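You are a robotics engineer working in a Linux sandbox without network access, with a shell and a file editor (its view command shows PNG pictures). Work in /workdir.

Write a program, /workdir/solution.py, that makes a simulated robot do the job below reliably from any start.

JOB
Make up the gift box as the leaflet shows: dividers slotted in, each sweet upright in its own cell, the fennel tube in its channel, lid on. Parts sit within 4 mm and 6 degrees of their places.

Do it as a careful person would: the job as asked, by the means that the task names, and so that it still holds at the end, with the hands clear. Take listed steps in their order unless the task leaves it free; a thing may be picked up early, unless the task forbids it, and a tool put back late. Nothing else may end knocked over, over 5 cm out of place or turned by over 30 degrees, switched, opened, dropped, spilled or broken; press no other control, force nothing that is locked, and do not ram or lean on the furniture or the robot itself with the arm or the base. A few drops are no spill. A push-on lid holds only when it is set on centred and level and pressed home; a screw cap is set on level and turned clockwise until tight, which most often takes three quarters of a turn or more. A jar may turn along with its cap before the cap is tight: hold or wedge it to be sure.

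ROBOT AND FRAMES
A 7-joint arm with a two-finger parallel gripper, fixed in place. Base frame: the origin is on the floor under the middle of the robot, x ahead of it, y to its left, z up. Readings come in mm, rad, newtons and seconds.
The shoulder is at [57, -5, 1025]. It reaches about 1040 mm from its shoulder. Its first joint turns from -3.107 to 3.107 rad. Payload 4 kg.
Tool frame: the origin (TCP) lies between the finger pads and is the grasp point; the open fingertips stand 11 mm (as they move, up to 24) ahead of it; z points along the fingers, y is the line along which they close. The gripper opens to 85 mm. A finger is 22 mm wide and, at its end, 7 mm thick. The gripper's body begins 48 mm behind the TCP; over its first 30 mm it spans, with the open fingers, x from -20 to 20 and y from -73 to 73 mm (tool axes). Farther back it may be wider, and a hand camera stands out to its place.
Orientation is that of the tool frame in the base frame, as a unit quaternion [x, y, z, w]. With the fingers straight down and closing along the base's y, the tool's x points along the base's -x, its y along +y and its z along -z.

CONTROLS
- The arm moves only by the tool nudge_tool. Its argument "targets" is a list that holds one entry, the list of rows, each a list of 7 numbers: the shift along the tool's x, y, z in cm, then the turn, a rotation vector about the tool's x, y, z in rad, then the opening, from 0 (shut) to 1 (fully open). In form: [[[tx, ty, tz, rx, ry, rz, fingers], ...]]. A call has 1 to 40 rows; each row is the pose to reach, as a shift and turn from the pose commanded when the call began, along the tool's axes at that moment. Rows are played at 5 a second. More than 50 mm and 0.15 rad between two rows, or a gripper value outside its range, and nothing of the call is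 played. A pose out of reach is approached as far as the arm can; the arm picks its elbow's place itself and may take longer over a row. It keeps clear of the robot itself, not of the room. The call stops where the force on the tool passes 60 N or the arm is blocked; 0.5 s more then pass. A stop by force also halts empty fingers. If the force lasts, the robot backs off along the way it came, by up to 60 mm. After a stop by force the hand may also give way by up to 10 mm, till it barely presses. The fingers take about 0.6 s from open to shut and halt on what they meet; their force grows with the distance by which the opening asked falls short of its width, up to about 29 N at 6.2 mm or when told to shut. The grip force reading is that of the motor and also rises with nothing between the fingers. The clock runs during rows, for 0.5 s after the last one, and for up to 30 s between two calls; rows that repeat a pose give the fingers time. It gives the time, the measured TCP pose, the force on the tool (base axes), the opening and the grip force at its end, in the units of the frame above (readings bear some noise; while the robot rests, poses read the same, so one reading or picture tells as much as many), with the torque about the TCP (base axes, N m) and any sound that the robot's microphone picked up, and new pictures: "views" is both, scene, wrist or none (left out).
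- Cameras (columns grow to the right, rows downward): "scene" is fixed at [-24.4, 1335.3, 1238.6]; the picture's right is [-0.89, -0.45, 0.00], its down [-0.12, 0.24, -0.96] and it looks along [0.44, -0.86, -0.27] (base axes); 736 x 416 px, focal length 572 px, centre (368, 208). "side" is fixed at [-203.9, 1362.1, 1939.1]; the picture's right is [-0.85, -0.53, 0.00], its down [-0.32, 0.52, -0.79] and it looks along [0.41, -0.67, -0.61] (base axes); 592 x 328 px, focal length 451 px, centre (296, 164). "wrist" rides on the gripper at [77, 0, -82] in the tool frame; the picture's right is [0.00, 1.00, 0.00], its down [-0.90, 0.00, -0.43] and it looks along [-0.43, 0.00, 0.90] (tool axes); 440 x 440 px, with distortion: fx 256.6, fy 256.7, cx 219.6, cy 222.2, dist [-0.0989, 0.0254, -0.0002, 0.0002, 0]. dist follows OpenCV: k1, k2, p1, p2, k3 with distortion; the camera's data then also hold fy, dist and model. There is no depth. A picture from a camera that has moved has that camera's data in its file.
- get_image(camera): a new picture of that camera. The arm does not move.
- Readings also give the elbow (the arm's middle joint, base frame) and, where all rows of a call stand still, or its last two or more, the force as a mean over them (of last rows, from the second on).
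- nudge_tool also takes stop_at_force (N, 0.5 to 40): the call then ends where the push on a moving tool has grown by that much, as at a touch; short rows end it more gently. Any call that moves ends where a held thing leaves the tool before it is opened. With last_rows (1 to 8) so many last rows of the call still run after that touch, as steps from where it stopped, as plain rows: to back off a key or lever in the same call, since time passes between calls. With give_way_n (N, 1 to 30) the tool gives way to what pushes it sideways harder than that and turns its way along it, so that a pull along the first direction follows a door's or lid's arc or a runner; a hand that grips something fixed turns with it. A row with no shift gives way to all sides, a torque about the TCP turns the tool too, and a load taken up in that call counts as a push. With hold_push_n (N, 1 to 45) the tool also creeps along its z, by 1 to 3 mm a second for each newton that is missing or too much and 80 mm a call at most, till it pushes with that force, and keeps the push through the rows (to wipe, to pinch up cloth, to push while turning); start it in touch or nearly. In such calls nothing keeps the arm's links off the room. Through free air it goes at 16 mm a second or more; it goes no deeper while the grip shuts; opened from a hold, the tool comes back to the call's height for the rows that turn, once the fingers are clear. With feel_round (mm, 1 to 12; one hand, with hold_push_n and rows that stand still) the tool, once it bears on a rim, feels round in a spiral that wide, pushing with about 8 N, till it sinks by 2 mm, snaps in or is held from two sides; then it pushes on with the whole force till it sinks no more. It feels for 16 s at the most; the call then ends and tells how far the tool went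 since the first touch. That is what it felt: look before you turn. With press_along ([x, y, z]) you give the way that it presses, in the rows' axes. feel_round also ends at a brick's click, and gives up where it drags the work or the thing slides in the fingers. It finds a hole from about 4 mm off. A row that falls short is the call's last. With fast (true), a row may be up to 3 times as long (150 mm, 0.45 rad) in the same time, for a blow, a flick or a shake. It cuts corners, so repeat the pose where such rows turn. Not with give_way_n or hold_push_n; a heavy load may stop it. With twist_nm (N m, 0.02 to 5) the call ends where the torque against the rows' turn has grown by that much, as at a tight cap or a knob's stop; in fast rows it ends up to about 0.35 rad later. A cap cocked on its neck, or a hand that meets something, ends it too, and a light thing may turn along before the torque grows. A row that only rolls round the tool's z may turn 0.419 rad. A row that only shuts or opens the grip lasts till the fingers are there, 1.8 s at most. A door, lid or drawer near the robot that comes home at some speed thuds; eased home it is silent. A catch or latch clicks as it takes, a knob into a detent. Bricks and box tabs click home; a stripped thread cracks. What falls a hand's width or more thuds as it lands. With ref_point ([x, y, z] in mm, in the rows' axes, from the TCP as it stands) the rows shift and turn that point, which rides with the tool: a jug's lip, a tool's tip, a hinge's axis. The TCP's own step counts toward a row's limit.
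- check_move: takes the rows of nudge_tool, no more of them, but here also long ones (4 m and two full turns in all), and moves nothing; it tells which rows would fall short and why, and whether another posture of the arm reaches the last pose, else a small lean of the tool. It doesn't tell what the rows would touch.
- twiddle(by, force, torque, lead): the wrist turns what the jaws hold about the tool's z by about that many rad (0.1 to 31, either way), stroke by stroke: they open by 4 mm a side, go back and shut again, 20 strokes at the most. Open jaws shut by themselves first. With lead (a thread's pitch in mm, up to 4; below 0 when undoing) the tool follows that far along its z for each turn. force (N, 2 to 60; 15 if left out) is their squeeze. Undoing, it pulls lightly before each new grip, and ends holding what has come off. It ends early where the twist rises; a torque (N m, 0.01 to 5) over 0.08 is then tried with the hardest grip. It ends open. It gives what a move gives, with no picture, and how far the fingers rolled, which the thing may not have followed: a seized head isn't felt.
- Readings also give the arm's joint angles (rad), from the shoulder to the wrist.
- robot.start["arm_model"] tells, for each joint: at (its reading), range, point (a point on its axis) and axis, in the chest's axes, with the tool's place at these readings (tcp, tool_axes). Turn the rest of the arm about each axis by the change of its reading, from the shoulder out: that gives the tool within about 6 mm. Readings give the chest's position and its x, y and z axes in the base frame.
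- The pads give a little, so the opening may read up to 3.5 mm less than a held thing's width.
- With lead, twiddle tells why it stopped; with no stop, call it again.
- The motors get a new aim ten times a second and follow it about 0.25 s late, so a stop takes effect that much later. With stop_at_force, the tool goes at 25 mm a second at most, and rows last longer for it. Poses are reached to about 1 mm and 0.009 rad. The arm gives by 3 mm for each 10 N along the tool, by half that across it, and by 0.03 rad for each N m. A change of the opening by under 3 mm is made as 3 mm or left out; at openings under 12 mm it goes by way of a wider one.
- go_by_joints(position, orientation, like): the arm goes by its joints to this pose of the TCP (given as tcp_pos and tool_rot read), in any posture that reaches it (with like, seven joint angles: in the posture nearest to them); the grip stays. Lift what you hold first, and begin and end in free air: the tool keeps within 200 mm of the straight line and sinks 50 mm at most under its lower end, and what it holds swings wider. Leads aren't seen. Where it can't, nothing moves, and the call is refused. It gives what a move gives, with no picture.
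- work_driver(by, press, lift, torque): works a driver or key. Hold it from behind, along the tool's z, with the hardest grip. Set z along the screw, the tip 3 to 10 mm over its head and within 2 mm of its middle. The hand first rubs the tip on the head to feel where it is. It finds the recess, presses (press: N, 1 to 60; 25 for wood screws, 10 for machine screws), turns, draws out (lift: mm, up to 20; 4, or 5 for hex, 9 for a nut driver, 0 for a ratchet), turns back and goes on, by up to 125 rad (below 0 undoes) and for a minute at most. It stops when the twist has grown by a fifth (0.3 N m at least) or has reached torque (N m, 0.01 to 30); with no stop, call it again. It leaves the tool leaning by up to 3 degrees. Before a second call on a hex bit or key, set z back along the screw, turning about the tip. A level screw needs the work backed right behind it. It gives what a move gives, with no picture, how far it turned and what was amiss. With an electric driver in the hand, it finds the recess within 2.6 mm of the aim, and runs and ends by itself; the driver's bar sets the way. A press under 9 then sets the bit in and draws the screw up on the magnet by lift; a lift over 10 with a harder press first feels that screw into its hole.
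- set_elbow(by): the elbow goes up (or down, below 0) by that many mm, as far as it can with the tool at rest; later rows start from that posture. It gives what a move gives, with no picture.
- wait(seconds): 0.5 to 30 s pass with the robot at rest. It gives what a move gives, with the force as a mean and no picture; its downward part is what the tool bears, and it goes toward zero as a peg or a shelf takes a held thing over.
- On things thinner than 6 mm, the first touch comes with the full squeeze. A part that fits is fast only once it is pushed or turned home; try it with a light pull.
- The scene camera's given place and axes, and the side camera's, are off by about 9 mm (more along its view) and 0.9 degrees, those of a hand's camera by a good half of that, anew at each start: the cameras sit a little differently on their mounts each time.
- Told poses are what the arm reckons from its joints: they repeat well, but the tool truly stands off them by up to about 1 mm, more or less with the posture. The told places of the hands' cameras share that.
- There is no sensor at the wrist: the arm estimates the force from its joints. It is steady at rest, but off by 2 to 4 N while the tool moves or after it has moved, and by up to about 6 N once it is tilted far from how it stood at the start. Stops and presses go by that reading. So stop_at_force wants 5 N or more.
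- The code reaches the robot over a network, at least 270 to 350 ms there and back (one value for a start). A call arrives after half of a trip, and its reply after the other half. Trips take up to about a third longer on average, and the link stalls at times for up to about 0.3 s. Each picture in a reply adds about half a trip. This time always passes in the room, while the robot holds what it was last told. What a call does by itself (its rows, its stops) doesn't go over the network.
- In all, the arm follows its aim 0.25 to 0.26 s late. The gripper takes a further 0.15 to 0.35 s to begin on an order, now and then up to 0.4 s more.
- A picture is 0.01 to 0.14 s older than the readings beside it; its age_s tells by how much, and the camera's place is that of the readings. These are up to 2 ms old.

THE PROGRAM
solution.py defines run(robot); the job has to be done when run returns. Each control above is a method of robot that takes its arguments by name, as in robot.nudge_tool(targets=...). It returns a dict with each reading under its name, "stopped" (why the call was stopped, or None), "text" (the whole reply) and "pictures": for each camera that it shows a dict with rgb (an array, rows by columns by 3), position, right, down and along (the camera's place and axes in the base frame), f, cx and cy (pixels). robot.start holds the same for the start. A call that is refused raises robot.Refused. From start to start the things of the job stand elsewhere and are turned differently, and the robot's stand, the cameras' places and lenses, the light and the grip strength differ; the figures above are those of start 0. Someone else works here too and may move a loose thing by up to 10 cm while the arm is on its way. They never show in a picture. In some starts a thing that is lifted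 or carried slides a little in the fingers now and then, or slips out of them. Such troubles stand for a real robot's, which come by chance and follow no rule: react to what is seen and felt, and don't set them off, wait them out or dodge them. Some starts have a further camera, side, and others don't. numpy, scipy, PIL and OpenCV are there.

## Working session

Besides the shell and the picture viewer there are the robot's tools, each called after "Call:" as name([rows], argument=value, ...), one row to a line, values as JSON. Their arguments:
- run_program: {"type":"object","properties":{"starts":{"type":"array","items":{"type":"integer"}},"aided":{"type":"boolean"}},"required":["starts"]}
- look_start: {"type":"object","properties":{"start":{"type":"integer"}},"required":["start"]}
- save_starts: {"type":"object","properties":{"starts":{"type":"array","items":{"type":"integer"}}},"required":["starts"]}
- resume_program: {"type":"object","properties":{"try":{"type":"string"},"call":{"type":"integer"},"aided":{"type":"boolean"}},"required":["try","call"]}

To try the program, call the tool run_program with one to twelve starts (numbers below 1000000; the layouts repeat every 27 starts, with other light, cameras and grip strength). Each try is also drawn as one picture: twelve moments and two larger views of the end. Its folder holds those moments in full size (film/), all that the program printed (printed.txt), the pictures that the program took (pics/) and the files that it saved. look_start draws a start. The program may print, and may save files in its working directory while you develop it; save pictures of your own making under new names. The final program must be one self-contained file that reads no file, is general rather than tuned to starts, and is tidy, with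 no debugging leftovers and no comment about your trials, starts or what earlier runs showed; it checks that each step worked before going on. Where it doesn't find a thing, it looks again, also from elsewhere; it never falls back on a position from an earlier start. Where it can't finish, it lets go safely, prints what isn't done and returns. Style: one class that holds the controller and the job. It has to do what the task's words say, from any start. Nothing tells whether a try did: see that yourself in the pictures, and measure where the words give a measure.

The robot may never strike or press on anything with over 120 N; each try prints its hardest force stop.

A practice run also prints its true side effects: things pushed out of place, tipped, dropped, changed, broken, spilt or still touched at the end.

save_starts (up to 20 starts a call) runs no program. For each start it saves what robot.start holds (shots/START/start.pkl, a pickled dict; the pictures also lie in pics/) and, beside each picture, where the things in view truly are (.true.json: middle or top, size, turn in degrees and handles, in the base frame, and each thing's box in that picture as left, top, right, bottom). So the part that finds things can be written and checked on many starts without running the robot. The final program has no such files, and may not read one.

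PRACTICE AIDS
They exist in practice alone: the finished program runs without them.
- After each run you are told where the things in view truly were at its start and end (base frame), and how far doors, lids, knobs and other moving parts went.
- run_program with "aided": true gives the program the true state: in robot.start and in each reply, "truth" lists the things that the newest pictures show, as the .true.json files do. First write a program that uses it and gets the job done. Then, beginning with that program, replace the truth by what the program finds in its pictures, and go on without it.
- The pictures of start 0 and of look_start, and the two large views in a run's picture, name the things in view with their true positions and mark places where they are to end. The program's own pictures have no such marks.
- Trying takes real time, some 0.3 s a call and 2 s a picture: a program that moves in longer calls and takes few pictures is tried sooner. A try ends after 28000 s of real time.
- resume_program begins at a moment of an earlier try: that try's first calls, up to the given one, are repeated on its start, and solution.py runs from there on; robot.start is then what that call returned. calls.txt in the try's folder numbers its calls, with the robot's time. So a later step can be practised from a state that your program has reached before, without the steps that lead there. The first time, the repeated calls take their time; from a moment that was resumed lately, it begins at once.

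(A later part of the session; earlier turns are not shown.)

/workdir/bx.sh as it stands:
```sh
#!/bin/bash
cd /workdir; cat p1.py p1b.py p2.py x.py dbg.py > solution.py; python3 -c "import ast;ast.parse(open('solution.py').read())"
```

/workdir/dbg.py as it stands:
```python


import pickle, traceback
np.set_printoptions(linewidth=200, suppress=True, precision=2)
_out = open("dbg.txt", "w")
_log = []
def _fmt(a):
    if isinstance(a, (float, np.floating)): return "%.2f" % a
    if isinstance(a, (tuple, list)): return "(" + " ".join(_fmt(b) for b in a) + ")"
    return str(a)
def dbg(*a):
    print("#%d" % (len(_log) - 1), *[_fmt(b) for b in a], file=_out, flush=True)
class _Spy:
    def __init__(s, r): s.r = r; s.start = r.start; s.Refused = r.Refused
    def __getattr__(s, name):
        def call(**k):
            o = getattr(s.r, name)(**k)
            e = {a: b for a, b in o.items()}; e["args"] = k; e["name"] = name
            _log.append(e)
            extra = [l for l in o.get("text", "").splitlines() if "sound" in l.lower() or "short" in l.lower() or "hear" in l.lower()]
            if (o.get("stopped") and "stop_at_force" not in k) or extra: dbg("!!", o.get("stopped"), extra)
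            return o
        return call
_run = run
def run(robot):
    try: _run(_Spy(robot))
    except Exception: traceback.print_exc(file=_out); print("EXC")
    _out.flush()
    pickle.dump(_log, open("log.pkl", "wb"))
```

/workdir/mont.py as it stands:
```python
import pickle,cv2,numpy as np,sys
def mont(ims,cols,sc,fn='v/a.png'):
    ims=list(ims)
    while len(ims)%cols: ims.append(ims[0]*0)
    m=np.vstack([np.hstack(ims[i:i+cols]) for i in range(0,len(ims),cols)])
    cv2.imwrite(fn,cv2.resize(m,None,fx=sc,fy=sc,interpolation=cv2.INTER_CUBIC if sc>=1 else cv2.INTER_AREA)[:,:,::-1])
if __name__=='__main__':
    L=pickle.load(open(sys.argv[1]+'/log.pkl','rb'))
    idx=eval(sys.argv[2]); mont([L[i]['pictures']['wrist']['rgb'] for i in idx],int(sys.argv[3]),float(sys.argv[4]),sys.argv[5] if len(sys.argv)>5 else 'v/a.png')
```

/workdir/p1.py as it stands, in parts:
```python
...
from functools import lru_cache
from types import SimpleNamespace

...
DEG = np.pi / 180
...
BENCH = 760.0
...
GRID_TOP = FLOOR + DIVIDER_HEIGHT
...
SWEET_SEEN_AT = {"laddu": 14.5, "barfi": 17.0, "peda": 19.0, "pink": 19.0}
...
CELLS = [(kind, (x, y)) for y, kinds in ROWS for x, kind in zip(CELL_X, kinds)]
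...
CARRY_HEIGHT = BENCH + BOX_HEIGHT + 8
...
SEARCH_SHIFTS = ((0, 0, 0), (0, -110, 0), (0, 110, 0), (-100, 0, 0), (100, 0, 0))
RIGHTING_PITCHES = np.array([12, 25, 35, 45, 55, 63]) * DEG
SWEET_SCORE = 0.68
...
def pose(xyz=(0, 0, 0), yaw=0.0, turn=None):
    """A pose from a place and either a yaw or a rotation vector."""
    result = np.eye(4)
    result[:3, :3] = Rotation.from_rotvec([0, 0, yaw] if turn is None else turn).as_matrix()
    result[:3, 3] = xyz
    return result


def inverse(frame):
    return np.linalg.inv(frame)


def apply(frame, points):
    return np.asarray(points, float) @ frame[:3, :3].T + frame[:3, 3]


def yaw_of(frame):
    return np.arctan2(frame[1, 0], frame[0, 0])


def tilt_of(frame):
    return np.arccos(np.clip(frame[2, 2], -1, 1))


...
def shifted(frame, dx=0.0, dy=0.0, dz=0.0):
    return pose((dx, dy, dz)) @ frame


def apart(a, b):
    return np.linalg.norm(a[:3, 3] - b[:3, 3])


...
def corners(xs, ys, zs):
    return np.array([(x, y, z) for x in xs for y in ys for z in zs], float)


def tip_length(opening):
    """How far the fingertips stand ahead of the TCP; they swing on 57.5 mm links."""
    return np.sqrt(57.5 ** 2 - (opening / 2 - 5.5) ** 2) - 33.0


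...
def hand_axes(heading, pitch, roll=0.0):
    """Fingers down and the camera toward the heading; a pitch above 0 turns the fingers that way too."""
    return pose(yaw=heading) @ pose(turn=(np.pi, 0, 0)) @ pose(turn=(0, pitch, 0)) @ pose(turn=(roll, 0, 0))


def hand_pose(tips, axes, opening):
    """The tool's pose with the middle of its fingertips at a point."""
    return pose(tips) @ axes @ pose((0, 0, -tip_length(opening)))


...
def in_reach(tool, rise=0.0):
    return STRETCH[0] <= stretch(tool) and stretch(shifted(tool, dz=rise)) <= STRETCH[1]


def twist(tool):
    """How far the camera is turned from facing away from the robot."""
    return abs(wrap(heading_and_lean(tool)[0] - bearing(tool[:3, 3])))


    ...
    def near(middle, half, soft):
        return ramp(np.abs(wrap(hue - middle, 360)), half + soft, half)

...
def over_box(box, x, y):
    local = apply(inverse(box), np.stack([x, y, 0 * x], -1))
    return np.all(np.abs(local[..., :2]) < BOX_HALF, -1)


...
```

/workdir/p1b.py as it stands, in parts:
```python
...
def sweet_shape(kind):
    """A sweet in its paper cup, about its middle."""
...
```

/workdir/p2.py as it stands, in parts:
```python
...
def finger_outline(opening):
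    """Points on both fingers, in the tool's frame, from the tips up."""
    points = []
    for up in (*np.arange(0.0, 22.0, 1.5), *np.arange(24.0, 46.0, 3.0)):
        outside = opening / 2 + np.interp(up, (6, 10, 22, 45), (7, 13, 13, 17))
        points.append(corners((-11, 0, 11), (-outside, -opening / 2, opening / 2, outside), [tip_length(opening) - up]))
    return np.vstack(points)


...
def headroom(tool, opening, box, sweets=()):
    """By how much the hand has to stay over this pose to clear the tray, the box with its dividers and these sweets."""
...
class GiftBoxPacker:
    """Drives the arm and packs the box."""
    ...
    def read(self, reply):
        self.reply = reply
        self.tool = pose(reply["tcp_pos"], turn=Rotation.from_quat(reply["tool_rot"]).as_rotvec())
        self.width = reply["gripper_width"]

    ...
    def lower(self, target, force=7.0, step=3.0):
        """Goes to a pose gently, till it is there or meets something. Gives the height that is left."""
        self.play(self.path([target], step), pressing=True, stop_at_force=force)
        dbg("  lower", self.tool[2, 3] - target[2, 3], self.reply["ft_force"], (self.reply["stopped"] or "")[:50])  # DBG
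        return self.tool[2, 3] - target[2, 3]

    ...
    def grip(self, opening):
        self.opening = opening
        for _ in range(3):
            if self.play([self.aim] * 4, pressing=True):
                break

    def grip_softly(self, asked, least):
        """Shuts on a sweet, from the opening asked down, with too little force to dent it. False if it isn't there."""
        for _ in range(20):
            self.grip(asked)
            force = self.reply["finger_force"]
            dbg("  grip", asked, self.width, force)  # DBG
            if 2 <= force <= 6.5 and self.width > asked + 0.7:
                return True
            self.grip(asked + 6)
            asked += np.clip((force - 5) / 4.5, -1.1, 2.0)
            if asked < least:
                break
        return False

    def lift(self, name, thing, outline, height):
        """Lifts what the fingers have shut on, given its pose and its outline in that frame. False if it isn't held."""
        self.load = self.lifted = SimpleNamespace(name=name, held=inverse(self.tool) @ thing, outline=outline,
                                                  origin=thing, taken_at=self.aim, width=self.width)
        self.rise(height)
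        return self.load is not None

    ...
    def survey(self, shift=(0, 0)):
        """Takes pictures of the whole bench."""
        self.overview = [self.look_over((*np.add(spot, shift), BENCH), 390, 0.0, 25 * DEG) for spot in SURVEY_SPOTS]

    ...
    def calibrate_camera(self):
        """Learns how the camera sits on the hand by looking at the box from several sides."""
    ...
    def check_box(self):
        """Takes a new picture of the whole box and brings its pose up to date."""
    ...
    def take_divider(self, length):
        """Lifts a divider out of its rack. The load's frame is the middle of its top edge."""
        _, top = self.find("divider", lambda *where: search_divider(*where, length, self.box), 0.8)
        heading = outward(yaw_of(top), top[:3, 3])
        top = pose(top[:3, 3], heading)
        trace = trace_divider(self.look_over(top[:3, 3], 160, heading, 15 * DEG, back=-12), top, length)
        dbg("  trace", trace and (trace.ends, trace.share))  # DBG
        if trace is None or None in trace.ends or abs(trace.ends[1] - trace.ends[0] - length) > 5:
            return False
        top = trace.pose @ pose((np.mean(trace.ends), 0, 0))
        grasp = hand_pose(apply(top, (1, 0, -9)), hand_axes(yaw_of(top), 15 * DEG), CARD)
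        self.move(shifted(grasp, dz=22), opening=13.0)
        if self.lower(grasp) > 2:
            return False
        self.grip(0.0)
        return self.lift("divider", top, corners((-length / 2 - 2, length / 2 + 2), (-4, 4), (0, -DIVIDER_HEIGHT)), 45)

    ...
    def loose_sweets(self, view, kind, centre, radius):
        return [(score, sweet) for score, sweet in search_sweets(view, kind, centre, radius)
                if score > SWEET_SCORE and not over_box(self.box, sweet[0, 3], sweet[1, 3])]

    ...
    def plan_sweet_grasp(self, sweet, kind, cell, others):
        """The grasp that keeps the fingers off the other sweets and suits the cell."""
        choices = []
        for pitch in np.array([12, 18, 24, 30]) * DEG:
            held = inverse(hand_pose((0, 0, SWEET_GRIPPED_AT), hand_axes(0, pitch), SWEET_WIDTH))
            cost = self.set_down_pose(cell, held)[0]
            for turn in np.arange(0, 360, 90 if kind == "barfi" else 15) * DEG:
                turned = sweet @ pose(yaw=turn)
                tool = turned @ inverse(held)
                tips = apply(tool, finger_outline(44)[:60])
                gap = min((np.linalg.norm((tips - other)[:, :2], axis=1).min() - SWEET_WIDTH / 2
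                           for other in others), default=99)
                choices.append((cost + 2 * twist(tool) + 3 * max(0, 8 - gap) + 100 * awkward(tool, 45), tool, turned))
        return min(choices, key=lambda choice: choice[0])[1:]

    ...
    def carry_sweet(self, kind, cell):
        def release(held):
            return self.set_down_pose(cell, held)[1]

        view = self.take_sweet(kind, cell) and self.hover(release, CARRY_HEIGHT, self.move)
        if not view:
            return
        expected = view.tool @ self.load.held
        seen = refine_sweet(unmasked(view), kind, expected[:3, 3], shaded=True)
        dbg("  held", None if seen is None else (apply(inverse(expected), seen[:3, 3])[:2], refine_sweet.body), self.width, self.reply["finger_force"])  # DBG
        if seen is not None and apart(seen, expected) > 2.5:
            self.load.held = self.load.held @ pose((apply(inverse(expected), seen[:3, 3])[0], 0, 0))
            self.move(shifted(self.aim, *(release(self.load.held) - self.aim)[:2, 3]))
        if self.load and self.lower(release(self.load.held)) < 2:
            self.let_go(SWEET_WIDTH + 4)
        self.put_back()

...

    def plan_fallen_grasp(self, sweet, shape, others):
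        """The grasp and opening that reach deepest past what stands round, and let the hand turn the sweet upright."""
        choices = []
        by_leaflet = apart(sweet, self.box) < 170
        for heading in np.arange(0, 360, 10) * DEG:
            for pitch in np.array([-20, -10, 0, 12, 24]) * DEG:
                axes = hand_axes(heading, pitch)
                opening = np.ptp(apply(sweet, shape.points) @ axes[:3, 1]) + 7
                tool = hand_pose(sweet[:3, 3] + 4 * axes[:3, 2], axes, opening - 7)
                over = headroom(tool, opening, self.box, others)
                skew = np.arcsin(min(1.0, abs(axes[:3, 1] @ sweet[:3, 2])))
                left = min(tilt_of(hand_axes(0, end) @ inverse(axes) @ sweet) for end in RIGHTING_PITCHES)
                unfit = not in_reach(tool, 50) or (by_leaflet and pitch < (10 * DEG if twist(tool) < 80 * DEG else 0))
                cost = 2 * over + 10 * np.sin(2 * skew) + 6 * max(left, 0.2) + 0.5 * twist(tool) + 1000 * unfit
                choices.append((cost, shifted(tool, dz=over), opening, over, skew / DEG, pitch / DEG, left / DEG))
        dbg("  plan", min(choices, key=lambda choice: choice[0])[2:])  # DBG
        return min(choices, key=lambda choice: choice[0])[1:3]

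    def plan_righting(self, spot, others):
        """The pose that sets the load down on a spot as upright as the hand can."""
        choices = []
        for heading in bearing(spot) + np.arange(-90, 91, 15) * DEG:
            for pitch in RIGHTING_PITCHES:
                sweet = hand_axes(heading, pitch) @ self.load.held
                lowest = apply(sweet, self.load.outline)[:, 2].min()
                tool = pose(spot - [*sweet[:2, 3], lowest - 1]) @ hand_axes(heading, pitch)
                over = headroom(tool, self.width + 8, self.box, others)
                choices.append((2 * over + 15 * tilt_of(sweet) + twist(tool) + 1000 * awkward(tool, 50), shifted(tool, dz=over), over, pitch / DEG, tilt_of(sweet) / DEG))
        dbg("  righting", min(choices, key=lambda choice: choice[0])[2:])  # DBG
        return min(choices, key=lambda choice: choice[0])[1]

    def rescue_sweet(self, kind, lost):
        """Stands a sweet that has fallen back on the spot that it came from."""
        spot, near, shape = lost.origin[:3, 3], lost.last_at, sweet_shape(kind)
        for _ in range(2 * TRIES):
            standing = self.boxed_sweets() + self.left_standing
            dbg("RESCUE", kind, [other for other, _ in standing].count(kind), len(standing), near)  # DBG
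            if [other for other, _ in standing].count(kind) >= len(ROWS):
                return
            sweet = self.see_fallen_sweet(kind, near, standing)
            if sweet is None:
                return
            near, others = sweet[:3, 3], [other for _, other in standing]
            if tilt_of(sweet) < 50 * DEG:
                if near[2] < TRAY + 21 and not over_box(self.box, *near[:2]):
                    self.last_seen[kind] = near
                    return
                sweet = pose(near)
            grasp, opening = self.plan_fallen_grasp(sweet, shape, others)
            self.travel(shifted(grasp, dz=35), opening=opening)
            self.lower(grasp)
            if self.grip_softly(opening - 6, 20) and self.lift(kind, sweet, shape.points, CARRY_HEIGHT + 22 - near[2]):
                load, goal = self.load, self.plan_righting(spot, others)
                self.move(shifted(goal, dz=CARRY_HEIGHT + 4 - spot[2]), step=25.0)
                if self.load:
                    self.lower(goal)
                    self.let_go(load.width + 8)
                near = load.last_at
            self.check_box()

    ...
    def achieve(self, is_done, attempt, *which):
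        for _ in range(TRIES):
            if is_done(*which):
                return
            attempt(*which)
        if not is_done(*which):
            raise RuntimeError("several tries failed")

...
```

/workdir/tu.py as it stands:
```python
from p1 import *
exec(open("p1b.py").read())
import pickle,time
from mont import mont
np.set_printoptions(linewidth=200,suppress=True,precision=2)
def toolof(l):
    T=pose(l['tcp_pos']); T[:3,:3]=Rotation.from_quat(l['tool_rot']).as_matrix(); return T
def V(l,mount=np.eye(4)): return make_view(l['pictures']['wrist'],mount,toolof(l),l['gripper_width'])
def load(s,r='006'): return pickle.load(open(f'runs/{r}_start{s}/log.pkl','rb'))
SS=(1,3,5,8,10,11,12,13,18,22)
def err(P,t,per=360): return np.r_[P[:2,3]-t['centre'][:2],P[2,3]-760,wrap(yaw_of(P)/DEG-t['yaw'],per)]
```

```bash
cd /workdir && python3 - <<'EOF'
s=open('p2.py').read()
a=s.index('    def plan_fallen_grasp'); b=s.index('    def plan_righting')
s=s[:a]+'''    def plan_fallen_grasp(self, sweet, shape, others):
        """The grasp and opening that reach deepest past what stands round, and let the hand turn the sweet upright."""
        middle, ways = sweet[:3, 3], [(7, 0, 0)]
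        if over_box(self.box, *middle[:2]) and middle[2] < BENCH + GRID_TOP + 4:
            # In a cell, a finger may edge in between the sweet and the box's wall.
            cell = min((apply(self.box, (*cell, 0)) for _, cell in CELLS), key=lambda at: np.hypot(*(at - middle)[:2]))
            middle = np.r_[cell[:2], middle[2]]
            ways += [(0.5, 3.5 * side, roll * side * DEG) for side in (-1, 1) for roll in (-7, 0, 7)]
        others = [other for other in others if apart(other, sweet) < 130]
        choices = []
        for heading, pitch in product(yaw_of(self.box) + np.arange(0, 360, 10) * DEG, FALLEN_PITCHES):
            for play, aside, roll in ways:
                axes = hand_axes(heading, pitch, roll)
                width = round(np.ptp(apply(sweet, shape.points) @ axes[:3, 1]) + 1)
                tool = hand_pose(middle + apply(axes, (0, aside, 4)), axes, width)
                over = headroom(tool, width + play, self.box, others)
                skew = np.arcsin(min(1.0, abs(axes[:3, 1] @ sweet[:3, 2])))
                left = min(tilt_of(hand_axes(0, end) @ inverse(axes) @ sweet) for end in RIGHTING_PITCHES)
                cost = 2 * over + 10 * np.sin(2 * skew) + 6 * max(left, 0.2) + 0.5 * twist(tool) + abs(aside)
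                unfit = not in_reach(tool, 50) or self.near_leaflet(tool, pitch)
                choices.append((cost + 1000 * unfit, shifted(tool, dz=over), width + play, width, over, skew / DEG, pitch / DEG, left / DEG, aside, roll / DEG))
        dbg("  plan", min(choices, key=lambda choice: choice[0])[2:])  # DBG
        return min(choices, key=lambda choice: choice[0])[1:4]

    def near_leaflet(self, tool, pitch):
        """Whether the hand would come too close to the leaflet, which leans behind the box."""
        return apart(tool, self.box) < 170 and pitch < (10 * DEG if twist(tool) < 80 * DEG else 0)

'''+s[b:]
s=s.replace('''            grasp, opening = self.plan_fallen_grasp(sweet, shape, others)''','''            grasp, opening, width = self.plan_fallen_grasp(sweet, shape, others)''')
s=s.replace('if self.grip_softly(opening - 6, 20) and','if self.grip_softly(width - 1, 20) and')
s=s.replace('''            self.grip(asked + 6)
''','''            self.grip(asked + 4)
''')
open('p2.py','w').write(s)
s=open('p1.py').read()
s=s.replace('RIGHTING_PITCHES =','FALLEN_PITCHES = np.array([-20, -10, 0, 12, 24]) * DEG\nRIGHTING_PITCHES =').replace('from types import','from itertools import product\nfrom types import')
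open('p1.py','w').write(s)
EOF
sed -n '/^#133/,/^#165/p' runs/018_start4/dbg.txt | cut -c1-100 | head -30; sed -n '/^#26 /,/^#40/p' runs/018_start4/dbg.txt | cut -c1-100
```

```text
#133   fallen 0.71 [693.28 143.29 780.92] 82.52
#133   plan (40.98 17.95 2.40 0.00 19.66)
#135   lower -0.21 (1.20 -1.30 0.80) 
#136   grip 34.98 35.60 0.10
#138   grip 33.89 33.70 0.30
#140   grip 32.85 32.80 0.00
#142   grip 31.75 31.70 0.10
#144   grip 30.66 30.80 0.20
#146   grip 29.59 29.70 0.10
#148   grip 28.50 28.80 0.00
#150   grip 27.40 27.50 0.00
#152   grip 26.30 26.80 0.00
#154   grip 25.20 25.50 0.10
#156   grip 24.11 24.90 0.00
#158   grip 23.01 22.90 0.80
#160   grip 22.08 22.00 0.20
#162   grip 21.01 21.10 1.00
#164   grip 20.12 20.00 0.50
#167   box ([627.52 202.4  760.08] -5.71 116)
#167 RESCUE barfi 2 11 [693.28 143.29 780.92]
#170   fallen? 0.72 [690.89 143.46 784.13] 75.90
#173   fallen 0.73 [691.02 143.59 783.78] 76.38
#173   plan (41.01 15.09 0.41 0.00 13.39)
#175   lower -0.51 (0.40 -1.00 0.00) 
#176   grip 35.01 35.60 0.10
#178   grip 33.92 33.70 0.00
#180   grip 32.82 32.30 0.20
#182   grip 31.76 31.70 0.10
#184   grip 30.67 30.40 0.00
#186   grip 29.57 29.70 0.10
#26   fallen 0.74 [599.14 153.74 783.37] 76.30
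#26   plan (40.96 4.50 3.60 0.00 13.74)
#28   lower -0.31 (0.50 0.10 0.40) 
#29   grip 34.96 34.80 0.00
#31   grip 33.86 34.10 0.00
#33   grip 32.76 33.70 1.80
#35 !! stopped in row 4: the held thing left the tool; the commanded pose is now the measured one ()
#36   grip 32.05 33.70 6.40
#37   righting (0.00 63.00 13.69)
#39   lower 0.13 (-2.30 0.10 0.20) 
#42   box ([626.7  202.89 760.01] -5.89 116)
#42 RESCUE pink 2 9 [ 659.05 -126.23  781.69]
#45   fallen? 0.80 [ 659.22 -126.51  774.29] 12.96
#48   fallen 0.80 [ 659.29 -125.31  777.43] 2.90
#48   sweet? pink (-23 -57) None
#49 find pink 1.00 [ 659.29 -123.81] 0.00
#50 sweet pink [ 659.69 -125.81  764.  ] 9 -10.14 12.00 1.00 1.00
#51   there ([ 0.07 -0.39] 1.00)
#52   lower 0.07 (-1.40 -0.10 0.20) 
#53   grip 33.37 34.80 5.30
#55   box ([627.12 202.34 760.33] -5.84 85)
#55   held ([2.7  1.09] 0.66) 34.80 5.50
#57   lower -0.50 (-0.60 -0.40 -0.40) 
#60   box ([626.61 202.59 760.21] -5.90 115)
#60   sweet? pink (-23 -57) ([-1.62 -3.79] 0.00 1.00)
#71   slide -1.30 (0.60 0.60 0.40 -0.60 -0.60 0.20 0.70 0.60 2.70)
#73   box ([626.82 202.86 760.01] -5.88 116)
#73   sweet? pink (-23 -57) ([-0.32 -0.84] 0.00 1.00)
#73   sweet? pink (-23 -57) ([-0.32 -0.84] 0.00 1.00)
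#73 CELL laddu (23 -57)
#73   sweet? laddu (23 -57) None
#74 find laddu 0.94 [ 488.93 -135.4 ] 0.00
#75 sweet laddu [ 490.93 -138.2   764.  ] 10 -24.93 12.00 0.94 0.94
#76   there ([-0.03 -0.89] 0.98)
#77   lower -0.53 (-1.90 -1.50 0.80) 
#78 !! stopped in row 4: the held thing left the tool; the commanded pose is now the measured one ()
#79   grip 33.20 34.80 4.90
#82 DROP [655.33 159.75 838.29] [667.5 181.8 838. ] 
#84   box ([626.57 202.71 759.84] -5.89 116)
#84   sweet? laddu (23 -57) ([-2.55  1.35] 0.00 0.83)
#90   slide 1.70 (0.00 0.00 0.50 1.80)
#92   box ([626.58 202.65 759.99] -5.92 115)
#92   sweet? laddu (23 -57) ([-2.51  0.95] 0.00 0.82)
#103   slide -1.30 (-0.30 -0.60 -0.60 -0.70 0.20 0.30 0.50 0.60 1.90)
#105   box ([626.85 202.66 760.1 ] -5.92 114)
#105   sweet? laddu (23 -57) ([-0.04  0.4 ] 0.00 0.82)
#105   sweet? laddu (23 -57) ([-0.04  0.4 ] 0.00 0.82)
#105 CELL peda (-69 -57)
#105   sweet? peda (-69 -57) None
#106 find peda 1.00 [ 605.93 -121.9 ] 0.00
#107 sweet peda [ 606.33 -125.1   764.  ] 9 -10.00 12.00 0.99 1.00
#108   there ([-0.46  0.32] 0.90)
#109   lower -0.03 (0.00 -0.20 0.30) 
#110   grip 33.20 35.20 5.00
#113 DROP [542.03 181.31 838.2 ] [537.4 205.6 838.2] 
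#115   box ([626.97 202.75 759.74] -5.88 116)
#115   sweet? peda (-69 -57) ([-0.6   1.95] 0.00 0.93)
#115   sweet? peda (-69 -57) ([-0.6   1.95] 0.00 0.93)
#115 CELL barfi (69 -57)
#115   sweet? barfi (69 -57) None
#116 find barfi 0.98 [ 556.43 -124.9 ] 0.00
#117 sweet barfi [ 556.43 -123.3   764.  ] 8 -1.81 12.00 0.99 0.94
#118   there ([ 0.03 -0.8 ] 0.99)
#119   lower 0.27 (0.20 -1.00 0.10) 
#120   grip 33.20 35.60 7.20
#122   grip 33.69 35.60 4.80
#125 DROP [698.32 165.79 838.09] [709.8 187.8 838.1] 
#127   box ([626.92 202.49 760.01] -5.91 116)
#127 RESCUE barfi 2 11 [714.5  187.19 802.86]
#130   fallen? 0.67 [693.81 143.06 785.03] 79.18
#133   fallen 0.71 [693.28 143.29 780.92] 82.52
#133   plan (40.98 17.95 2.40 0.00 19.66)
#135   lower -0.21 (1.20 -1.30 0.80) 
#136   grip 34.98 35.60 0.10
#138   grip 33.89 33.70 0.30
#140   grip 32.85 32.80 0.00
#142   grip 31.75 31.70 0.10
#144   grip 30.66 30.80 0.20
#146   grip 29.59 29.70 0.10
#148   grip 28.50 28.80 0.00
#150   grip 27.40 27.50 0.00
#152   grip 26.30 26.80 0.00
#154   grip 25.20 25.50 0.10
#156   grip 24.11 24.90 0.00
#158   grip 23.01 22.90 0.80
#160   grip 22.08 22.00 0.20
#162   grip 21.01 21.10 1.00
#164   grip 20.12 20.00 0.50
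#167   box ([627.52 202.4  760.08] -5.71 116)
#167 RESCUE barfi 2 11 [693.28 143.29 780.92]
#170   fallen? 0.72 [690.89 143.46 784.13] 75.90
#173   fallen 0.73 [691.02 143.59 783.78] 76.38
#173   plan (41.01 15.09 0.41 0.00 13.39)
#175   lower -0.51 (0.40 -1.00 0.00) 
#176   grip 35.01 35.60 0.10
#178   grip 33.92 33.70 0.00
#180   grip 32.82 32.30 0.20
#182   grip 31.76 31.70 0.10
#184   grip 30.67 30.40 0.00
#186   grip 29.57 29.70 0.10
#188   grip 28.48 28.40 0.00
#190   grip 27.38 27.50 0.10
#192   grip 26.29 26.40 0.10
#194   grip 25.20 25.50 0.00
#196   grip 24.10 24.90 0.70
#198   grip 23.14 23.50 0.50
#200   grip 22.14 22.90 0.50
#202   grip 21.14 20.90 0.20
#204   grip 20.08 20.00 0.90
#207   box ([627.48 202.35 760.21] -5.70 116)
#207 RESCUE barfi 2 11 [691.02 143.59 783.78]
#210   fallen? 0.73 [691.02 143.26 782.93] 75.73
#213   fallen 0.73 [690.49 143.6  783.87] 76.52
#213   plan (40.66 15.01 1.51 0.00 13.60)
#215   lower -0.16 (0.60 -0.90 0.50) 
#216   grip 34.66 35.20 0.00
#218   grip 33.56 34.10 0.10
#220   grip 32.47 31.90 0.10
#222   grip 31.38 31.20 0.00
#224   grip 30.28 29.90 0.10
#226   grip 29.19 29.30 0.10
#228   grip 28.10 27.90 0.10
#230   grip 27.01 27.30 0.10
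#232   grip 25.92 26.00 0.00
#234   grip 24.82 25.30 0.10
#236   grip 23.73 24.00 0.50
#238   grip 22.73 23.10 0.20
#240   grip 21.67 21.10 0.50
#242   grip 20.67 20.50 0.70
#245   box ([627.25 202.58 759.99] -5.77 115)
#245 RESCUE barfi 2 11 [690.49 143.6  783.87]
#248   fallen? 0.73 [690.77 143.42 783.16] 77.24
#251   fallen 0.73 [691.03 143.05 781.09] 76.85
#251   plan (40.79 17.78 0.15 0.00 13.85)
#253   lower -0.04 (1.30 0.20 0.50) 
#254   grip 34.79 34.80 0.00
#256   grip 33.69 33.70 0.00
#258   grip 32.59 32.80 0.10
#260   grip 31.50 31.70 0.10
#262   grip 30.41 30.80 0.00
#264   grip 29.31 29.70 0.20
#266   grip 28.24 28.80 0.10
#268   grip 27.15 26.80 0.00
#270   grip 26.05 25.50 0.10
#272   grip 24.96 24.90 0.10
#274   grip 23.88 23.50 0.10
#276   grip 22.79 22.90 0.10
#278   grip 21.70 21.60 0.10
#280   grip 20.61 20.90 0.30
#283   box ([627.31 202.37 760.13] -5.75 114)
#283 RESCUE barfi 2 11 [691.03 143.05 781.09]
#286   fallen? 0.73 [690.77 143.9  782.5 ] 77.34
#289   fallen 0.73 [690.58 143.3  782.17] 75.64
#289   plan (40.97 16.71 0.85 0.00 12.67)
#291   lower -0.01 (1.70 -1.50 0.50) 
#292   grip 34.97 34.80 0.10
#294   grip 33.88 34.10 0.00
#296   grip 32.78 32.80 0.10
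#298   grip 31.69 31.90 0.10
#300   grip 30.60 30.80 0.00
#302   grip 29.50 29.90 0.00
#304   grip 28.40 27.90 0.10
#306   grip 27.31 26.80 0.10
#308   grip 26.22 26.00 0.10
#310   grip 25.13 24.90 0.10
#312   grip 24.04 24.00 0.00
#314   grip 22.94 22.90 0.20
#316   grip 21.88 22.00 0.50
#318   grip 20.88 21.10 0.20
#321   box ([627.17 202.38 760.05] -5.76 116)
#321 RESCUE barfi 2 11 [690.58 143.3  782.17]
#324   fallen? 0.74 [690.1  143.86 783.4 ] 75.50
#327   fallen 0.73 [689.9  143.83 782.65] 74.72
#327   plan (40.96 16.22 0.90 0.00 11.76)
#329   lower -0.71 (0.20 -0.90 0.10) 
#330   grip 34.96 34.80 0.10
#332   grip 33.87 33.70 0.10
#334   grip 32.78 32.80 0.10
#336   grip 31.69 31.70 0.10
#338   grip 30.60 30.80 0.10
#340   grip 29.51 29.70 0.10
#342   grip 28.42 28.80 0.00
#344   grip 27.32 27.50 0.00
#346   grip 26.22 26.80 0.10
#348   grip 25.14 24.90 0.00
#350   grip 24.04 24.00 0.20
#352   grip 22.97 22.90 0.50
#354   grip 21.97 22.00 0.30
#356   grip 20.92 21.10 0.50
#359   box ([627.19 202.71 759.98] -5.80 116)
#359 RESCUE barfi 2 11 [689.9  143.83 782.65]
#362   fallen? 0.72 [690.13 143.63 783.68] 76.11
#365   fallen 0.73 [690.03 143.4  783.44] 75.96
#365   plan (40.87 15.43 0.99 0.00 13.00)
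#367   lower -0.43 (1.30 -0.10 -0.70) 
#368   grip 34.87 35.20 0.00
#370   grip 33.77 33.20 0.00
#372   grip 32.67 32.30 0.10
#374   grip 31.58 31.20 0.00
#376   grip 30.48 30.40 0.10
#378   grip 29.39 29.30 0.00
#380   grip 28.29 28.40 0.10
#382   grip 27.21 27.30 0.10
#384   grip 26.12 26.40 0.10
#386   grip 25.03 25.30 0.00
#388   grip 23.93 24.40 0.00
#390   grip 22.83 23.10 0.00
#392   grip 21.73 21.60 0.10
#394   grip 20.64 20.50 0.60
#397   box ([627.05 202.83 760.07] -5.79 114)
#397 RESCUE barfi 2 11 [690.03 143.4  783.44]
#400   fallen? 0.73 [690.72 143.15 782.51] 74.80
```

```bash
cd /workdir && python3 - <<'EOF'
s=open('p2.py').read()
s=s.replace("if seen is not None and apart(seen, expected) > 2.5:","if seen is not None and apart(seen, expected) > 4.5:")
s=s.replace("if self.grip_softly(width - 1, 20) and","if self.grip_softly(width - 1, 24) and")
open('p2.py','w').write(s)
EOF
cp x.py x_sweets.py; cat > x.py <<'EOF'

def run(robot):
    p = GiftBoxPacker(robot)
    p.survey(); p.calibrate_camera(); p.check_box()
    p.left_standing = [(k, s) for k in SWEET_SEEN_AT for _, s in p.loose_sweets(p.overview[1], k, np.array([560., -60, 0]), 200)]
    p.rescue_sweet("barfi", SimpleNamespace(origin=pose((556.4, -123.3, 764)), last_at=np.array([714.5, 187.19, 802.86])))
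    p.achieve(p.sweet_is_in, p.place_sweet, "barfi", (69, -57))
EOF
./bx.sh
```

```text
(no output)
```

Call:
resume_program(try="runs/018_start4", call=212, aided=true)

```text
start 4: the program ran to its end; ended at 1393 s after 335 calls; force stops 0; side effects: none; picture: runs/019_start4/film.png
truly, at the start (base frame, mm): open gift box middle [627.0, 202.0, 777.0], turned -6.0 degrees; long divider middle [568.0, 466.0, 778.0], turned 3.0 degrees; long divider middle [569.0, 441.0, 778.0], turned 3.0 degrees; short divider middle [570.0, 416.0, 778.0], turned 3.0 degrees; short divider middle [571.0, 391.0, 778.0], turned 3.0 degrees; short divider middle [573.0, 366.0, 778.0], turned 3.0 degrees; gift box lid middle [599.0, 598.0, 786.0], turned 16.0 degrees; orange laddu middle [507.0, 5.0, 778.0], turned -91.0 degrees; orange laddu middle [506.0, -59.0, 778.0], turned -91.0 degrees; orange laddu middle [493.0, -139.0, 778.0], turned -5.0 degrees; pistachio barfi middle [559.0, 3.0, 778.0], turned -91.0 degrees; pistachio barfi middle [558.0, -61.0, 778.0], turned -91.0 degrees; pistachio barfi middle [556.0, -125.0, 778.0], turned -91.0 degrees; brown peda middle [611.0, 2.0, 778.0], turned -91.0 degrees; brown peda middle [610.0, -62.0, 778.0], turned -91.0 degrees; brown peda middle [608.0, -126.0, 778.0], turned -91.0 degrees
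truly, at the end (base frame, mm): open gift box middle [631.0, 201.0, 777.0], turned -5.0 degrees; long divider middle [632.0, 213.0, 774.0], turned -5.0 degrees; long divider middle [628.0, 167.0, 774.0], turned -5.0 degrees; short divider middle [631.0, 190.0, 774.0], turned 85.0 degrees; short divider middle [584.0, 194.0, 774.0], turned 85.0 degrees; short divider middle [676.0, 186.0, 774.0], turned 85.0 degrees; gift box lid middle [599.0, 599.0, 786.0], turned 16.0 degrees; orange laddu middle [507.0, 5.0, 778.0], turned -91.0 degrees; orange laddu middle [506.0, -59.0, 778.0], turned -91.0 degrees; orange laddu middle [648.0, 143.0, 778.0], turned 109.0 degrees; pistachio barfi middle [559.0, 3.0, 778.0], turned -91.0 degrees; pistachio barfi middle [556.0, -60.0, 778.0], turned -90.0 degrees; pistachio barfi middle [695.0, 142.0, 781.0], turned -55.0 degrees; brown peda middle [611.0, 2.0, 778.0], turned -91.0 degrees; brown peda middle [610.0, -62.0, 778.0], turned -91.0 degrees; brown peda middle [557.0, 153.0, 778.0], turned -82.0 degrees
EXC
```

```bash
cd /workdir && tail -n +6 runs/019_start4/dbg.txt | cut -c1-110 | head -40
```

```text
#13   fallen? 0.66 [692.64 142.78 784.99] 78.27
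#16   fallen 0.71 [693.35 143.47 783.9 ] 75.24
#16   plan (42 35 4.44 2.51 0.00 12.48 0 0.00)
#18   lower 9.13 (0.90 -0.30 1.10) stopped in row 12: the force on the tool changed b
#19   grip 34 33.70 0.00
#21   grip 32.90 32.30 0.00
#23   grip 31.80 31.70 0.00
#25   grip 30.70 30.40 0.10
#27   grip 29.61 29.70 0.10
#29   grip 28.52 28.40 0.10
#31   grip 27.43 27.50 0.00
#33   grip 26.33 26.80 0.10
#35   grip 25.24 25.50 0.30
#37   grip 24.20 24.90 0.90
#40   box ([627.11 202.75 759.98] -5.71 116)
#40 RESCUE barfi 2 11 [693.35 143.47 783.9 ]
#43   fallen? 0.73 [691.11 143.68 780.55] 86.17
#46   fallen 0.74 [689.96 143.63 782.82] 75.56
#46   plan (42 35 5.51 3.62 0.00 13.03 0 0.00)
#48   lower 9.13 (-0.30 -0.80 3.10) stopped in row 12: the force on the tool changed b
#49   grip 34 34.10 0.00
#51   grip 32.90 32.80 0.00
#53   grip 31.80 31.70 0.10
#55   grip 30.71 30.80 0.00
#57   grip 29.61 29.70 0.10
#59   grip 28.52 28.80 0.10
#61   grip 27.43 27.50 0.00
#63   grip 26.33 26.80 0.00
#65   grip 25.23 25.50 0.60
#67   grip 24.26 24.00 0.80
#70   box ([627.06 202.69 759.95] -5.63 116)
#70 RESCUE barfi 2 11 [689.96 143.63 782.82]
#73   fallen? 0.73 [690.12 143.36 782.81] 74.48
#76   fallen 0.72 [689.99 143.8  782.38] 76.07
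#76   plan (42 35 5.96 2.92 0.00 13.37 0 0.00)
#78   lower 9.73 (0.30 -2.50 1.00) stopped in row 12: the force on the tool changed b
#79   grip 34 34.30 0.00
#81   grip 32.90 32.30 0.00
#83   grip 31.80 31.70 0.10
#85   grip 30.71 30.40 0.00
```

```bash
cd /workdir && python3 - <<'EOF'
s=open('p2.py').read()
s=s.replace('''        outside = opening / 2 + np.interp(up, (6, 10, 22, 45), (7, 13, 13, 17))
        points.append(corners((-11, 0, 11), (-outside, -opening / 2, opening / 2, outside), [tip_length(opening) - up]))
''','''        across = opening / 2 + np.linspace(0, np.interp(up, (6, 10, 22, 45), (7, 13, 13, 17)), 4)
        points.append(corners(np.linspace(-11, 11, 5), (*across, *-across), [tip_length(opening) - up]))
''')
s=s.replace("finger_outline(44)[:60]","finger_outline(44)[:200]")
s=s.replace('''            self.lower(grasp)
            if self.grip_softly(width - 1, 24) and self.lift(kind, sweet, shape.points, CARRY_HEIGHT + 22 - near[2]):''','''            gripped = self.lower(grasp) < 4 and self.grip_softly(width - 1, 24)
            if gripped and self.lift(kind, sweet, shape.points, CARRY_HEIGHT + 22 - near[2]):''')
open('p2.py','w').write(s)
EOF
./bx.sh
```

```text
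(no output)
```

Call:
resume_program(try="runs/018_start4", call=212, aided=true)

```text
start 4: the program ran to its end; ended at 1447 s after 354 calls; force stops 0; side effects: none; picture: runs/020_start4/film.png
truly, at the start (base frame, mm): open gift box middle [627.0, 202.0, 777.0], turned -6.0 degrees; long divider middle [568.0, 466.0, 778.0], turned 3.0 degrees; long divider middle [569.0, 441.0, 778.0], turned 3.0 degrees; short divider middle [570.0, 416.0, 778.0], turned 3.0 degrees; short divider middle [571.0, 391.0, 778.0], turned 3.0 degrees; short divider middle [573.0, 366.0, 778.0], turned 3.0 degrees; gift box lid middle [599.0, 598.0, 786.0], turned 16.0 degrees; orange laddu middle [507.0, 5.0, 778.0], turned -91.0 degrees; orange laddu middle [506.0, -59.0, 778.0], turned -91.0 degrees; orange laddu middle [493.0, -139.0, 778.0], turned -5.0 degrees; pistachio barfi middle [559.0, 3.0, 778.0], turned -91.0 degrees; pistachio barfi middle [558.0, -61.0, 778.0], turned -91.0 degrees; pistachio barfi middle [556.0, -125.0, 778.0], turned -91.0 degrees; brown peda middle [611.0, 2.0, 778.0], turned -91.0 degrees; brown peda middle [610.0, -62.0, 778.0], turned -91.0 degrees; brown peda middle [608.0, -126.0, 778.0], turned -91.0 degrees
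truly, at the end (base frame, mm): open gift box middle [626.0, 201.0, 777.0], turned -6.0 degrees; long divider middle [627.0, 213.0, 774.0], turned -6.0 degrees; long divider middle [623.0, 168.0, 774.0], turned -6.0 degrees; short divider middle [626.0, 190.0, 774.0], turned 84.0 degrees; short divider middle [579.0, 195.0, 774.0], turned 84.0 degrees; short divider middle [671.0, 186.0, 774.0], turned 84.0 degrees; gift box lid middle [599.0, 599.0, 786.0], turned 16.0 degrees; orange laddu middle [507.0, 5.0, 778.0], turned -91.0 degrees; orange laddu middle [506.0, -59.0, 778.0], turned -91.0 degrees; orange laddu middle [642.0, 144.0, 778.0], turned 108.0 degrees; pistachio barfi middle [559.0, 3.0, 778.0], turned -91.0 degrees; pistachio barfi middle [527.0, -106.0, 778.0], turned 75.0 degrees; pistachio barfi middle [686.0, 145.0, 781.0], turned -169.0 degrees; brown peda middle [611.0, 2.0, 778.0], turned -91.0 degrees; brown peda middle [610.0, -62.0, 778.0], turned -91.0 degrees; brown peda middle [551.0, 154.0, 778.0], turned -83.0 degrees
EXC
```

```bash
cd /workdir && tail -n +6 runs/020_start4/dbg.txt | cut -c1-110 | head -40
```

```text
#13   fallen? 0.66 [693.29 143.29 785.62] 78.50
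#16   fallen 0.71 [693.48 143.01 782.36] 75.00
#16   plan (35.50 35 9.79 0.43 0.00 12.01 3.50 0.00)
#18   lower 5.22 (2.60 -0.70 5.70) 
#20   box ([626.73 202.79 759.91] -5.80 115)
#20 RESCUE barfi 2 11 [693.48 143.01 782.36]
#23   fallen? 0.73 [688.79 144.16 781.24] 84.08
#26   fallen 0.73 [689.16 143.63 780.52] 82.02
#26   plan (35.50 35 11.63 0.24 0.00 19.02 3.50 0.00)
#28   lower 0.82 (-0.30 0.00 3.70) 
#29   grip 34 35.60 0.90
#31   grip 33.09 33.70 1.00
#33   grip 32.20 32.80 1.00
#35   grip 31.31 31.90 1.10
#37   grip 30.44 31.20 1.10
#39   grip 29.58 30.40 0.90
#41   grip 28.67 29.30 1.90
#43   grip 27.98 29.30 3.20
#44 !! stopped in row 3: the held thing left the tool; the commanded pose is now the measured one ()
#44 LOST barfi [685.7 139.9 840.2] 27.90 27.98
#46   box ([626.44 202.86 759.87] -5.77 116)
#46 RESCUE barfi 2 11 [689.16 143.63 780.52]
#49   fallen? 0.73 [685.27 144.5  782.57] 82.40
#52   fallen 0.74 [685.43 144.38 782.45] 80.80
#52   plan (35.50 35 9.70 2.96 0.00 18.03 3.50 0.00)
#54   lower 0.52 (-0.10 -0.30 2.60) 
#55   grip 34 35.60 0.40
#57   grip 32.98 32.80 1.40
#59   grip 32.18 32.30 0.60
#61   grip 31.20 31.70 0.90
#63   grip 30.29 30.80 1.20
#65   grip 29.44 29.90 1.40
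#67   grip 28.64 29.30 0.70
#69   grip 27.69 28.40 1.00
#71   grip 26.80 27.30 2.20
#73   grip 26.18 27.90 6.60
#75 !! stopped in row 4: the held thing left the tool; the commanded pose is now the measured one ()
#76   grip 26.53 27.90 0.20
#78   grip 25.47 26.00 6.00
#80   grip 25.69 26.00 1.00
```

```bash
cd /workdir && python3 - <<'EOF'
s=open('p2.py').read()
s=s.replace("def plan_fallen_grasp(self, sweet, shape, others):","def plan_fallen_grasp(self, sweet, shape, others, failed):")
s=s.replace('''                unfit = not in_reach(tool, 50) or self.near_leaflet(tool, pitch)
''','''                cost += 12 * sum(abs(axes[:3, 1] @ grasp[:3, 1]) > 0.85 for grasp in failed)
                unfit = not in_reach(tool, 50) or self.near_leaflet(tool, pitch)
''')
s=s.replace("self.plan_fallen_grasp(sweet, shape, others)","self.plan_fallen_grasp(sweet, shape, others, failed)")
s=s.replace("spot, near, shape = lost.origin[:3, 3], lost.last_at, sweet_shape(kind)","spot, near, shape, failed = lost.origin[:3, 3], lost.last_at, sweet_shape(kind), []")
s=s.replace('''                near = load.last_at
            self.check_box()''','''                near, failed = load.last_at, []
            else:
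                failed.append(grasp)
            self.check_box()''')
open('p2.py','w').write(s)
EOF
./bx.sh
```

```text
(no output)
```

Call:
resume_program(try="runs/018_start4", call=212, aided=true)

```text
start 4: the program ran to its end; ended at 1323 s after 291 calls; force stops 0; side effects: none; picture: runs/021_start4/film.png
truly, at the start (base frame, mm): open gift box middle [627.0, 202.0, 777.0], turned -6.0 degrees; long divider middle [568.0, 466.0, 778.0], turned 3.0 degrees; long divider middle [569.0, 441.0, 778.0], turned 3.0 degrees; short divider middle [570.0, 416.0, 778.0], turned 3.0 degrees; short divider middle [571.0, 391.0, 778.0], turned 3.0 degrees; short divider middle [573.0, 366.0, 778.0], turned 3.0 degrees; gift box lid middle [599.0, 598.0, 786.0], turned 16.0 degrees; orange laddu middle [507.0, 5.0, 778.0], turned -91.0 degrees; orange laddu middle [506.0, -59.0, 778.0], turned -91.0 degrees; orange laddu middle [493.0, -139.0, 778.0], turned -5.0 degrees; pistachio barfi middle [559.0, 3.0, 778.0], turned -91.0 degrees; pistachio barfi middle [558.0, -61.0, 778.0], turned -91.0 degrees; pistachio barfi middle [556.0, -125.0, 778.0], turned -91.0 degrees; brown peda middle [611.0, 2.0, 778.0], turned -91.0 degrees; brown peda middle [610.0, -62.0, 778.0], turned -91.0 degrees; brown peda middle [608.0, -126.0, 778.0], turned -91.0 degrees
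truly, at the end (base frame, mm): open gift box middle [633.0, 204.0, 777.0], turned -5.0 degrees; long divider middle [633.0, 215.0, 774.0], turned -5.0 degrees; long divider middle [630.0, 170.0, 774.0], turned -5.0 degrees; short divider middle [632.0, 193.0, 774.0], turned 85.0 degrees; short divider middle [586.0, 197.0, 774.0], turned 85.0 degrees; short divider middle [678.0, 189.0, 774.0], turned 85.0 degrees; gift box lid middle [599.0, 599.0, 786.0], turned 16.0 degrees; orange laddu middle [507.0, 5.0, 778.0], turned -91.0 degrees; orange laddu middle [506.0, -59.0, 778.0], turned -91.0 degrees; orange laddu middle [650.0, 146.0, 778.0], turned 109.0 degrees; pistachio barfi middle [559.0, 3.0, 778.0], turned -91.0 degrees; pistachio barfi middle [521.0, -110.0, 778.0], turned -85.0 degrees; pistachio barfi middle [694.0, 149.0, 781.0], turned -137.0 degrees; brown peda middle [611.0, 2.0, 778.0], turned -91.0 degrees; brown peda middle [610.0, -62.0, 778.0], turned -91.0 degrees; brown peda middle [559.0, 155.0, 778.0], turned -82.0 degrees
EXC
```

```bash
cd /workdir && tail -n +6 runs/021_start4/dbg.txt | grep -vE "grip .* [01]\.[0-9]0$|fallen\?|box \(" | cut -c1-110 | head -44
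```

```text
#16   fallen 0.71 [693.36 143.56 781.44] 82.09
#16   plan (35.50 35 10.70 4.18 0.00 19.50 3.50 0.00)
#18   lower 5.92 (1.90 -0.10 2.70) stopped in row 12: the force on the tool changed b
#20 RESCUE barfi 2 11 [693.36 143.56 781.44]
#26   fallen 0.74 [690.34 143.77 783.7 ] 75.74
#26   plan (32.50 32 8.18 82.28 0.00 82.32 3.50 7.00)
#28   lower 3.66 (0.80 1.10 5.40) 
#44 RESCUE barfi 2 11 [690.34 143.77 783.7 ]
#50   fallen 0.73 [689.42 142.54 780.57] 79.05
#50   plan (35.50 35 11.57 1.18 0.00 16.09 3.50 0.00)
#52   lower 0.42 (0.50 0.50 1.40) 
#67   grip 27.87 28.80 3.40
#68 !! stopped in row 3: the held thing left the tool; the commanded pose is now the measured one ()
#68 LOST barfi [686.5 139.6 840.3] 27.50 27.87
#70 RESCUE barfi 2 11 [689.42 142.54 780.57]
#76   fallen 0.74 [685.46 143.1  782.07] 79.28
#76   plan (36.50 36 15.17 24.47 12.00 33.74 -3.50 7.00)
#78   lower 2.97 (-0.70 -0.40 4.10) 
#102 RESCUE barfi 2 11 [685.46 143.1  782.07]
#108   fallen 0.74 [691.12 144.54 780.54] 81.90
#108   plan (30.50 30 11.23 86.34 0.00 86.39 3.50 7.00)
#110   lower 5.60 (0.00 0.30 1.60) stopped in row 12: the force on the tool changed b
#112 RESCUE barfi 2 11 [691.12 144.54 780.54]
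#118   fallen 0.74 [691.04 144.24 781.03] 78.58
#118   plan (45 38 17.71 44.88 0.00 45.89 0 0.00)
#120   lower -0.63 (0.00 -0.80 -0.10) 
#146 RESCUE barfi 2 11 [691.04 144.24 781.03]
#152   fallen 0.73 [691.58 144.23 780.6 ] 82.08
#152   plan (34.50 34 11.55 8.08 0.00 20.59 3.50 0.00)
#154   lower 2.71 (2.90 0.10 3.80) 
#169   grip 26.76 27.90 4.10
#170 !! stopped in row 3: the held thing left the tool; the commanded pose is now the measured one ()
#170 LOST barfi [687.3 139.8 837.6] 26.40 26.76
#172 RESCUE barfi 2 11 [691.58 144.23 780.6 ]
#178   fallen 0.74 [685.41 146.06 780.05] 83.16
#178   plan (36.50 36 17.19 25.93 12.00 37.46 -3.50 7.00)
#180   lower 0.57 (-0.10 -0.30 1.30) 
#204   sweet? barfi (69 -57) None
#205 find barfi 0.98 [555.09 -60.17] 0.00
#206 sweet barfi [555.89 -59.77 764.  ] 7 -1.73 12.00 0.99 0.96
#207   there ([-0.4  -0.01] 0.99)
#208   lower 0.17 (-0.30 0.70 0.10) 
#209   grip 33.20 35.60 6.80
#211   grip 33.60 35.60 4.80
```

```bash
cd /workdir && grep -nE "trace|LOST|held|left the tool" runs/011_start1/dbg.txt | cut -c1-150 | head -8; cat > t9.py <<'EOF'
from tu import *
import glob
for d in sorted(glob.glob('runs/00[3-9]*')+glob.glob('runs/01[01]*')):
    try: L=pickle.load(open(d+'/log.pkl','rb'))
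    except Exception: continue
    g=None
    for i,l in enumerate(L):
        if l['name']!='nudge_tool': continue
        rows=np.array(l['args']['targets'][0]); moved=np.abs(rows[:,:3]).max()>0.2
        if not moved: g=i
        if moved and 'left the tool' in (l['stopped'] or '') and g is not None:
            P=np.array([e['tcp_pos'] for e in L[g:i+1]])
            print(d[5:],i,'calls',i-g,'t %.1f'%(l['time']-L[g]['time']),'path %.0f'%np.linalg.norm(np.diff(P,axis=0),axis=1).sum(),'rise %.0f'%(P[-1,2]-P[0,2]),'w',L[g]['gripper_width'],l['stopped'][:18],len(rows),'t0 %.0f'%l['time'])
EOF
python3 t9.py
```

```text
6:#12   trace ((-90.78 91.59) 1.00)
9:#17   held ([ 0.   -1.18 -0.  ] 0.12 (None 90.82) 1.00)
12:#18   held ([-0.   -0.19  0.  ] -0.00 (None 90.88) 1.00)
19:#27   trace ((-91.67 90.90) 1.00)
21:#32 !! stopped in row 5: the held thing left the tool; the commanded pose is now the measured one ()
22:#32 LOST divider [643.1 281.  870.2] 0.00 0.00
27:#37   trace ((-98.82 90.48) 0.88)
31:#40   trace ((-96.59 92.71) 0.84)Traceback (most recent call last):
  File "/workdir/t9.py", line 8, in <module>
    if l['name']!='nudge_tool': continue
       ~^^^^^^^^
KeyError: 'name'
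```

```bash
cd /workdir && sed -i "s/if l\['name'\]!='nudge_tool'/if 'targets' not in l.get('args',{})/" t9.py && python3 t9.py; python3 mont.py runs/011_start1 "[27,37]" 2 1.2
```

```text
009_start0 157 calls 1 t 1.9 path 35 rise 35 w 34.0 stopped in row 4:  4 t0 418
009_start0 228 calls 2 t 3.6 path 246 rise 72 w 34.0 stopped in row 7:  11 t0 595
009_start23 258 calls 1 t 1.5 path 16 rise 10 w 52.0 stopped in row 4:  5 t0 694
009_start8 264 calls 1 t 1.4 path 11 rise 3 w 52.8 stopped in row 4:  5 t0 678
011_start0 205 calls 1 t 1.6 path 41 rise 41 w 34.8 stopped in row 5:  5 t0 520
011_start1 32 calls 2 t 3.5 path 104 rise 68 w 2.4 stopped in row 5:  20 t0 104
011_start3 191 calls 2 t 4.5 path 244 rise 41 w 35.5 stopped in row 11: 11 t0 487
```

View /workdir/v/a.png

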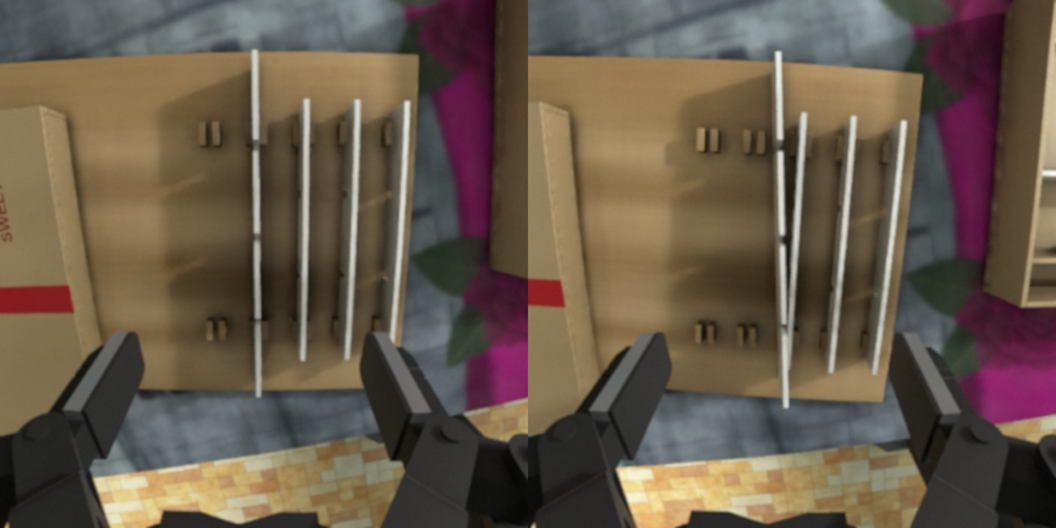

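```bash
cd /workdir && grep -h -A3 " tube \[" runs/009*/dbg.txt runs/011*/dbg.txt | grep -E "there" | cut -c1-60 | head -5; grep -h "tube?" runs/0*/dbg.txt | cut -c1-70; grep -h -B4 "tube?" runs/011*/dbg.txt | grep held | cut -c1-70; grep -h "lid?" runs/011*/dbg.txt | cut -c1-90
```

```text
#233   there [ 0.   -0.21  0.  ]
#233   there [ 0.   -0.03  0.  ]
#225   there [0.6  0.11 0.  ]
#230   there [ 0.8  -0.02  0.  ]
#244   tube? ([-0.8  -0.74  0.  ] 101.40)
#244   tube? ([0.6  0.04 0.  ] 101.80)
#236   tube? ([ 1.4  -1.17  0.  ] 101.80)
#239   tube? ([-0.4  -0.14  0.  ] 101.00)
#239   held [1.2  1.28 0.  ] 15.50 18.20
#239   held [-0.2   0.68  0.  ] 15.50 21.10
#231   held [ 0.8  -0.53 -0.  ] 15.60 17.70
#234   held [-1.4  -0.08 -0.  ] 15.60 18.40
#257   lid? ([ 0.11 -0.05  0.15] [ 0.1  -0.12  0.26] 109)
#257   lid? ([0.59 0.37 0.09] [-0.18  0.22  0.18] 108)
#249   lid? ([-0.91 -0.4   0.25] [ 0.04  0.03 -0.14] 110)
#252   lid? ([ 1.01  0.62 -0.08] [-0.13  0.17 -0.14] 108)
```

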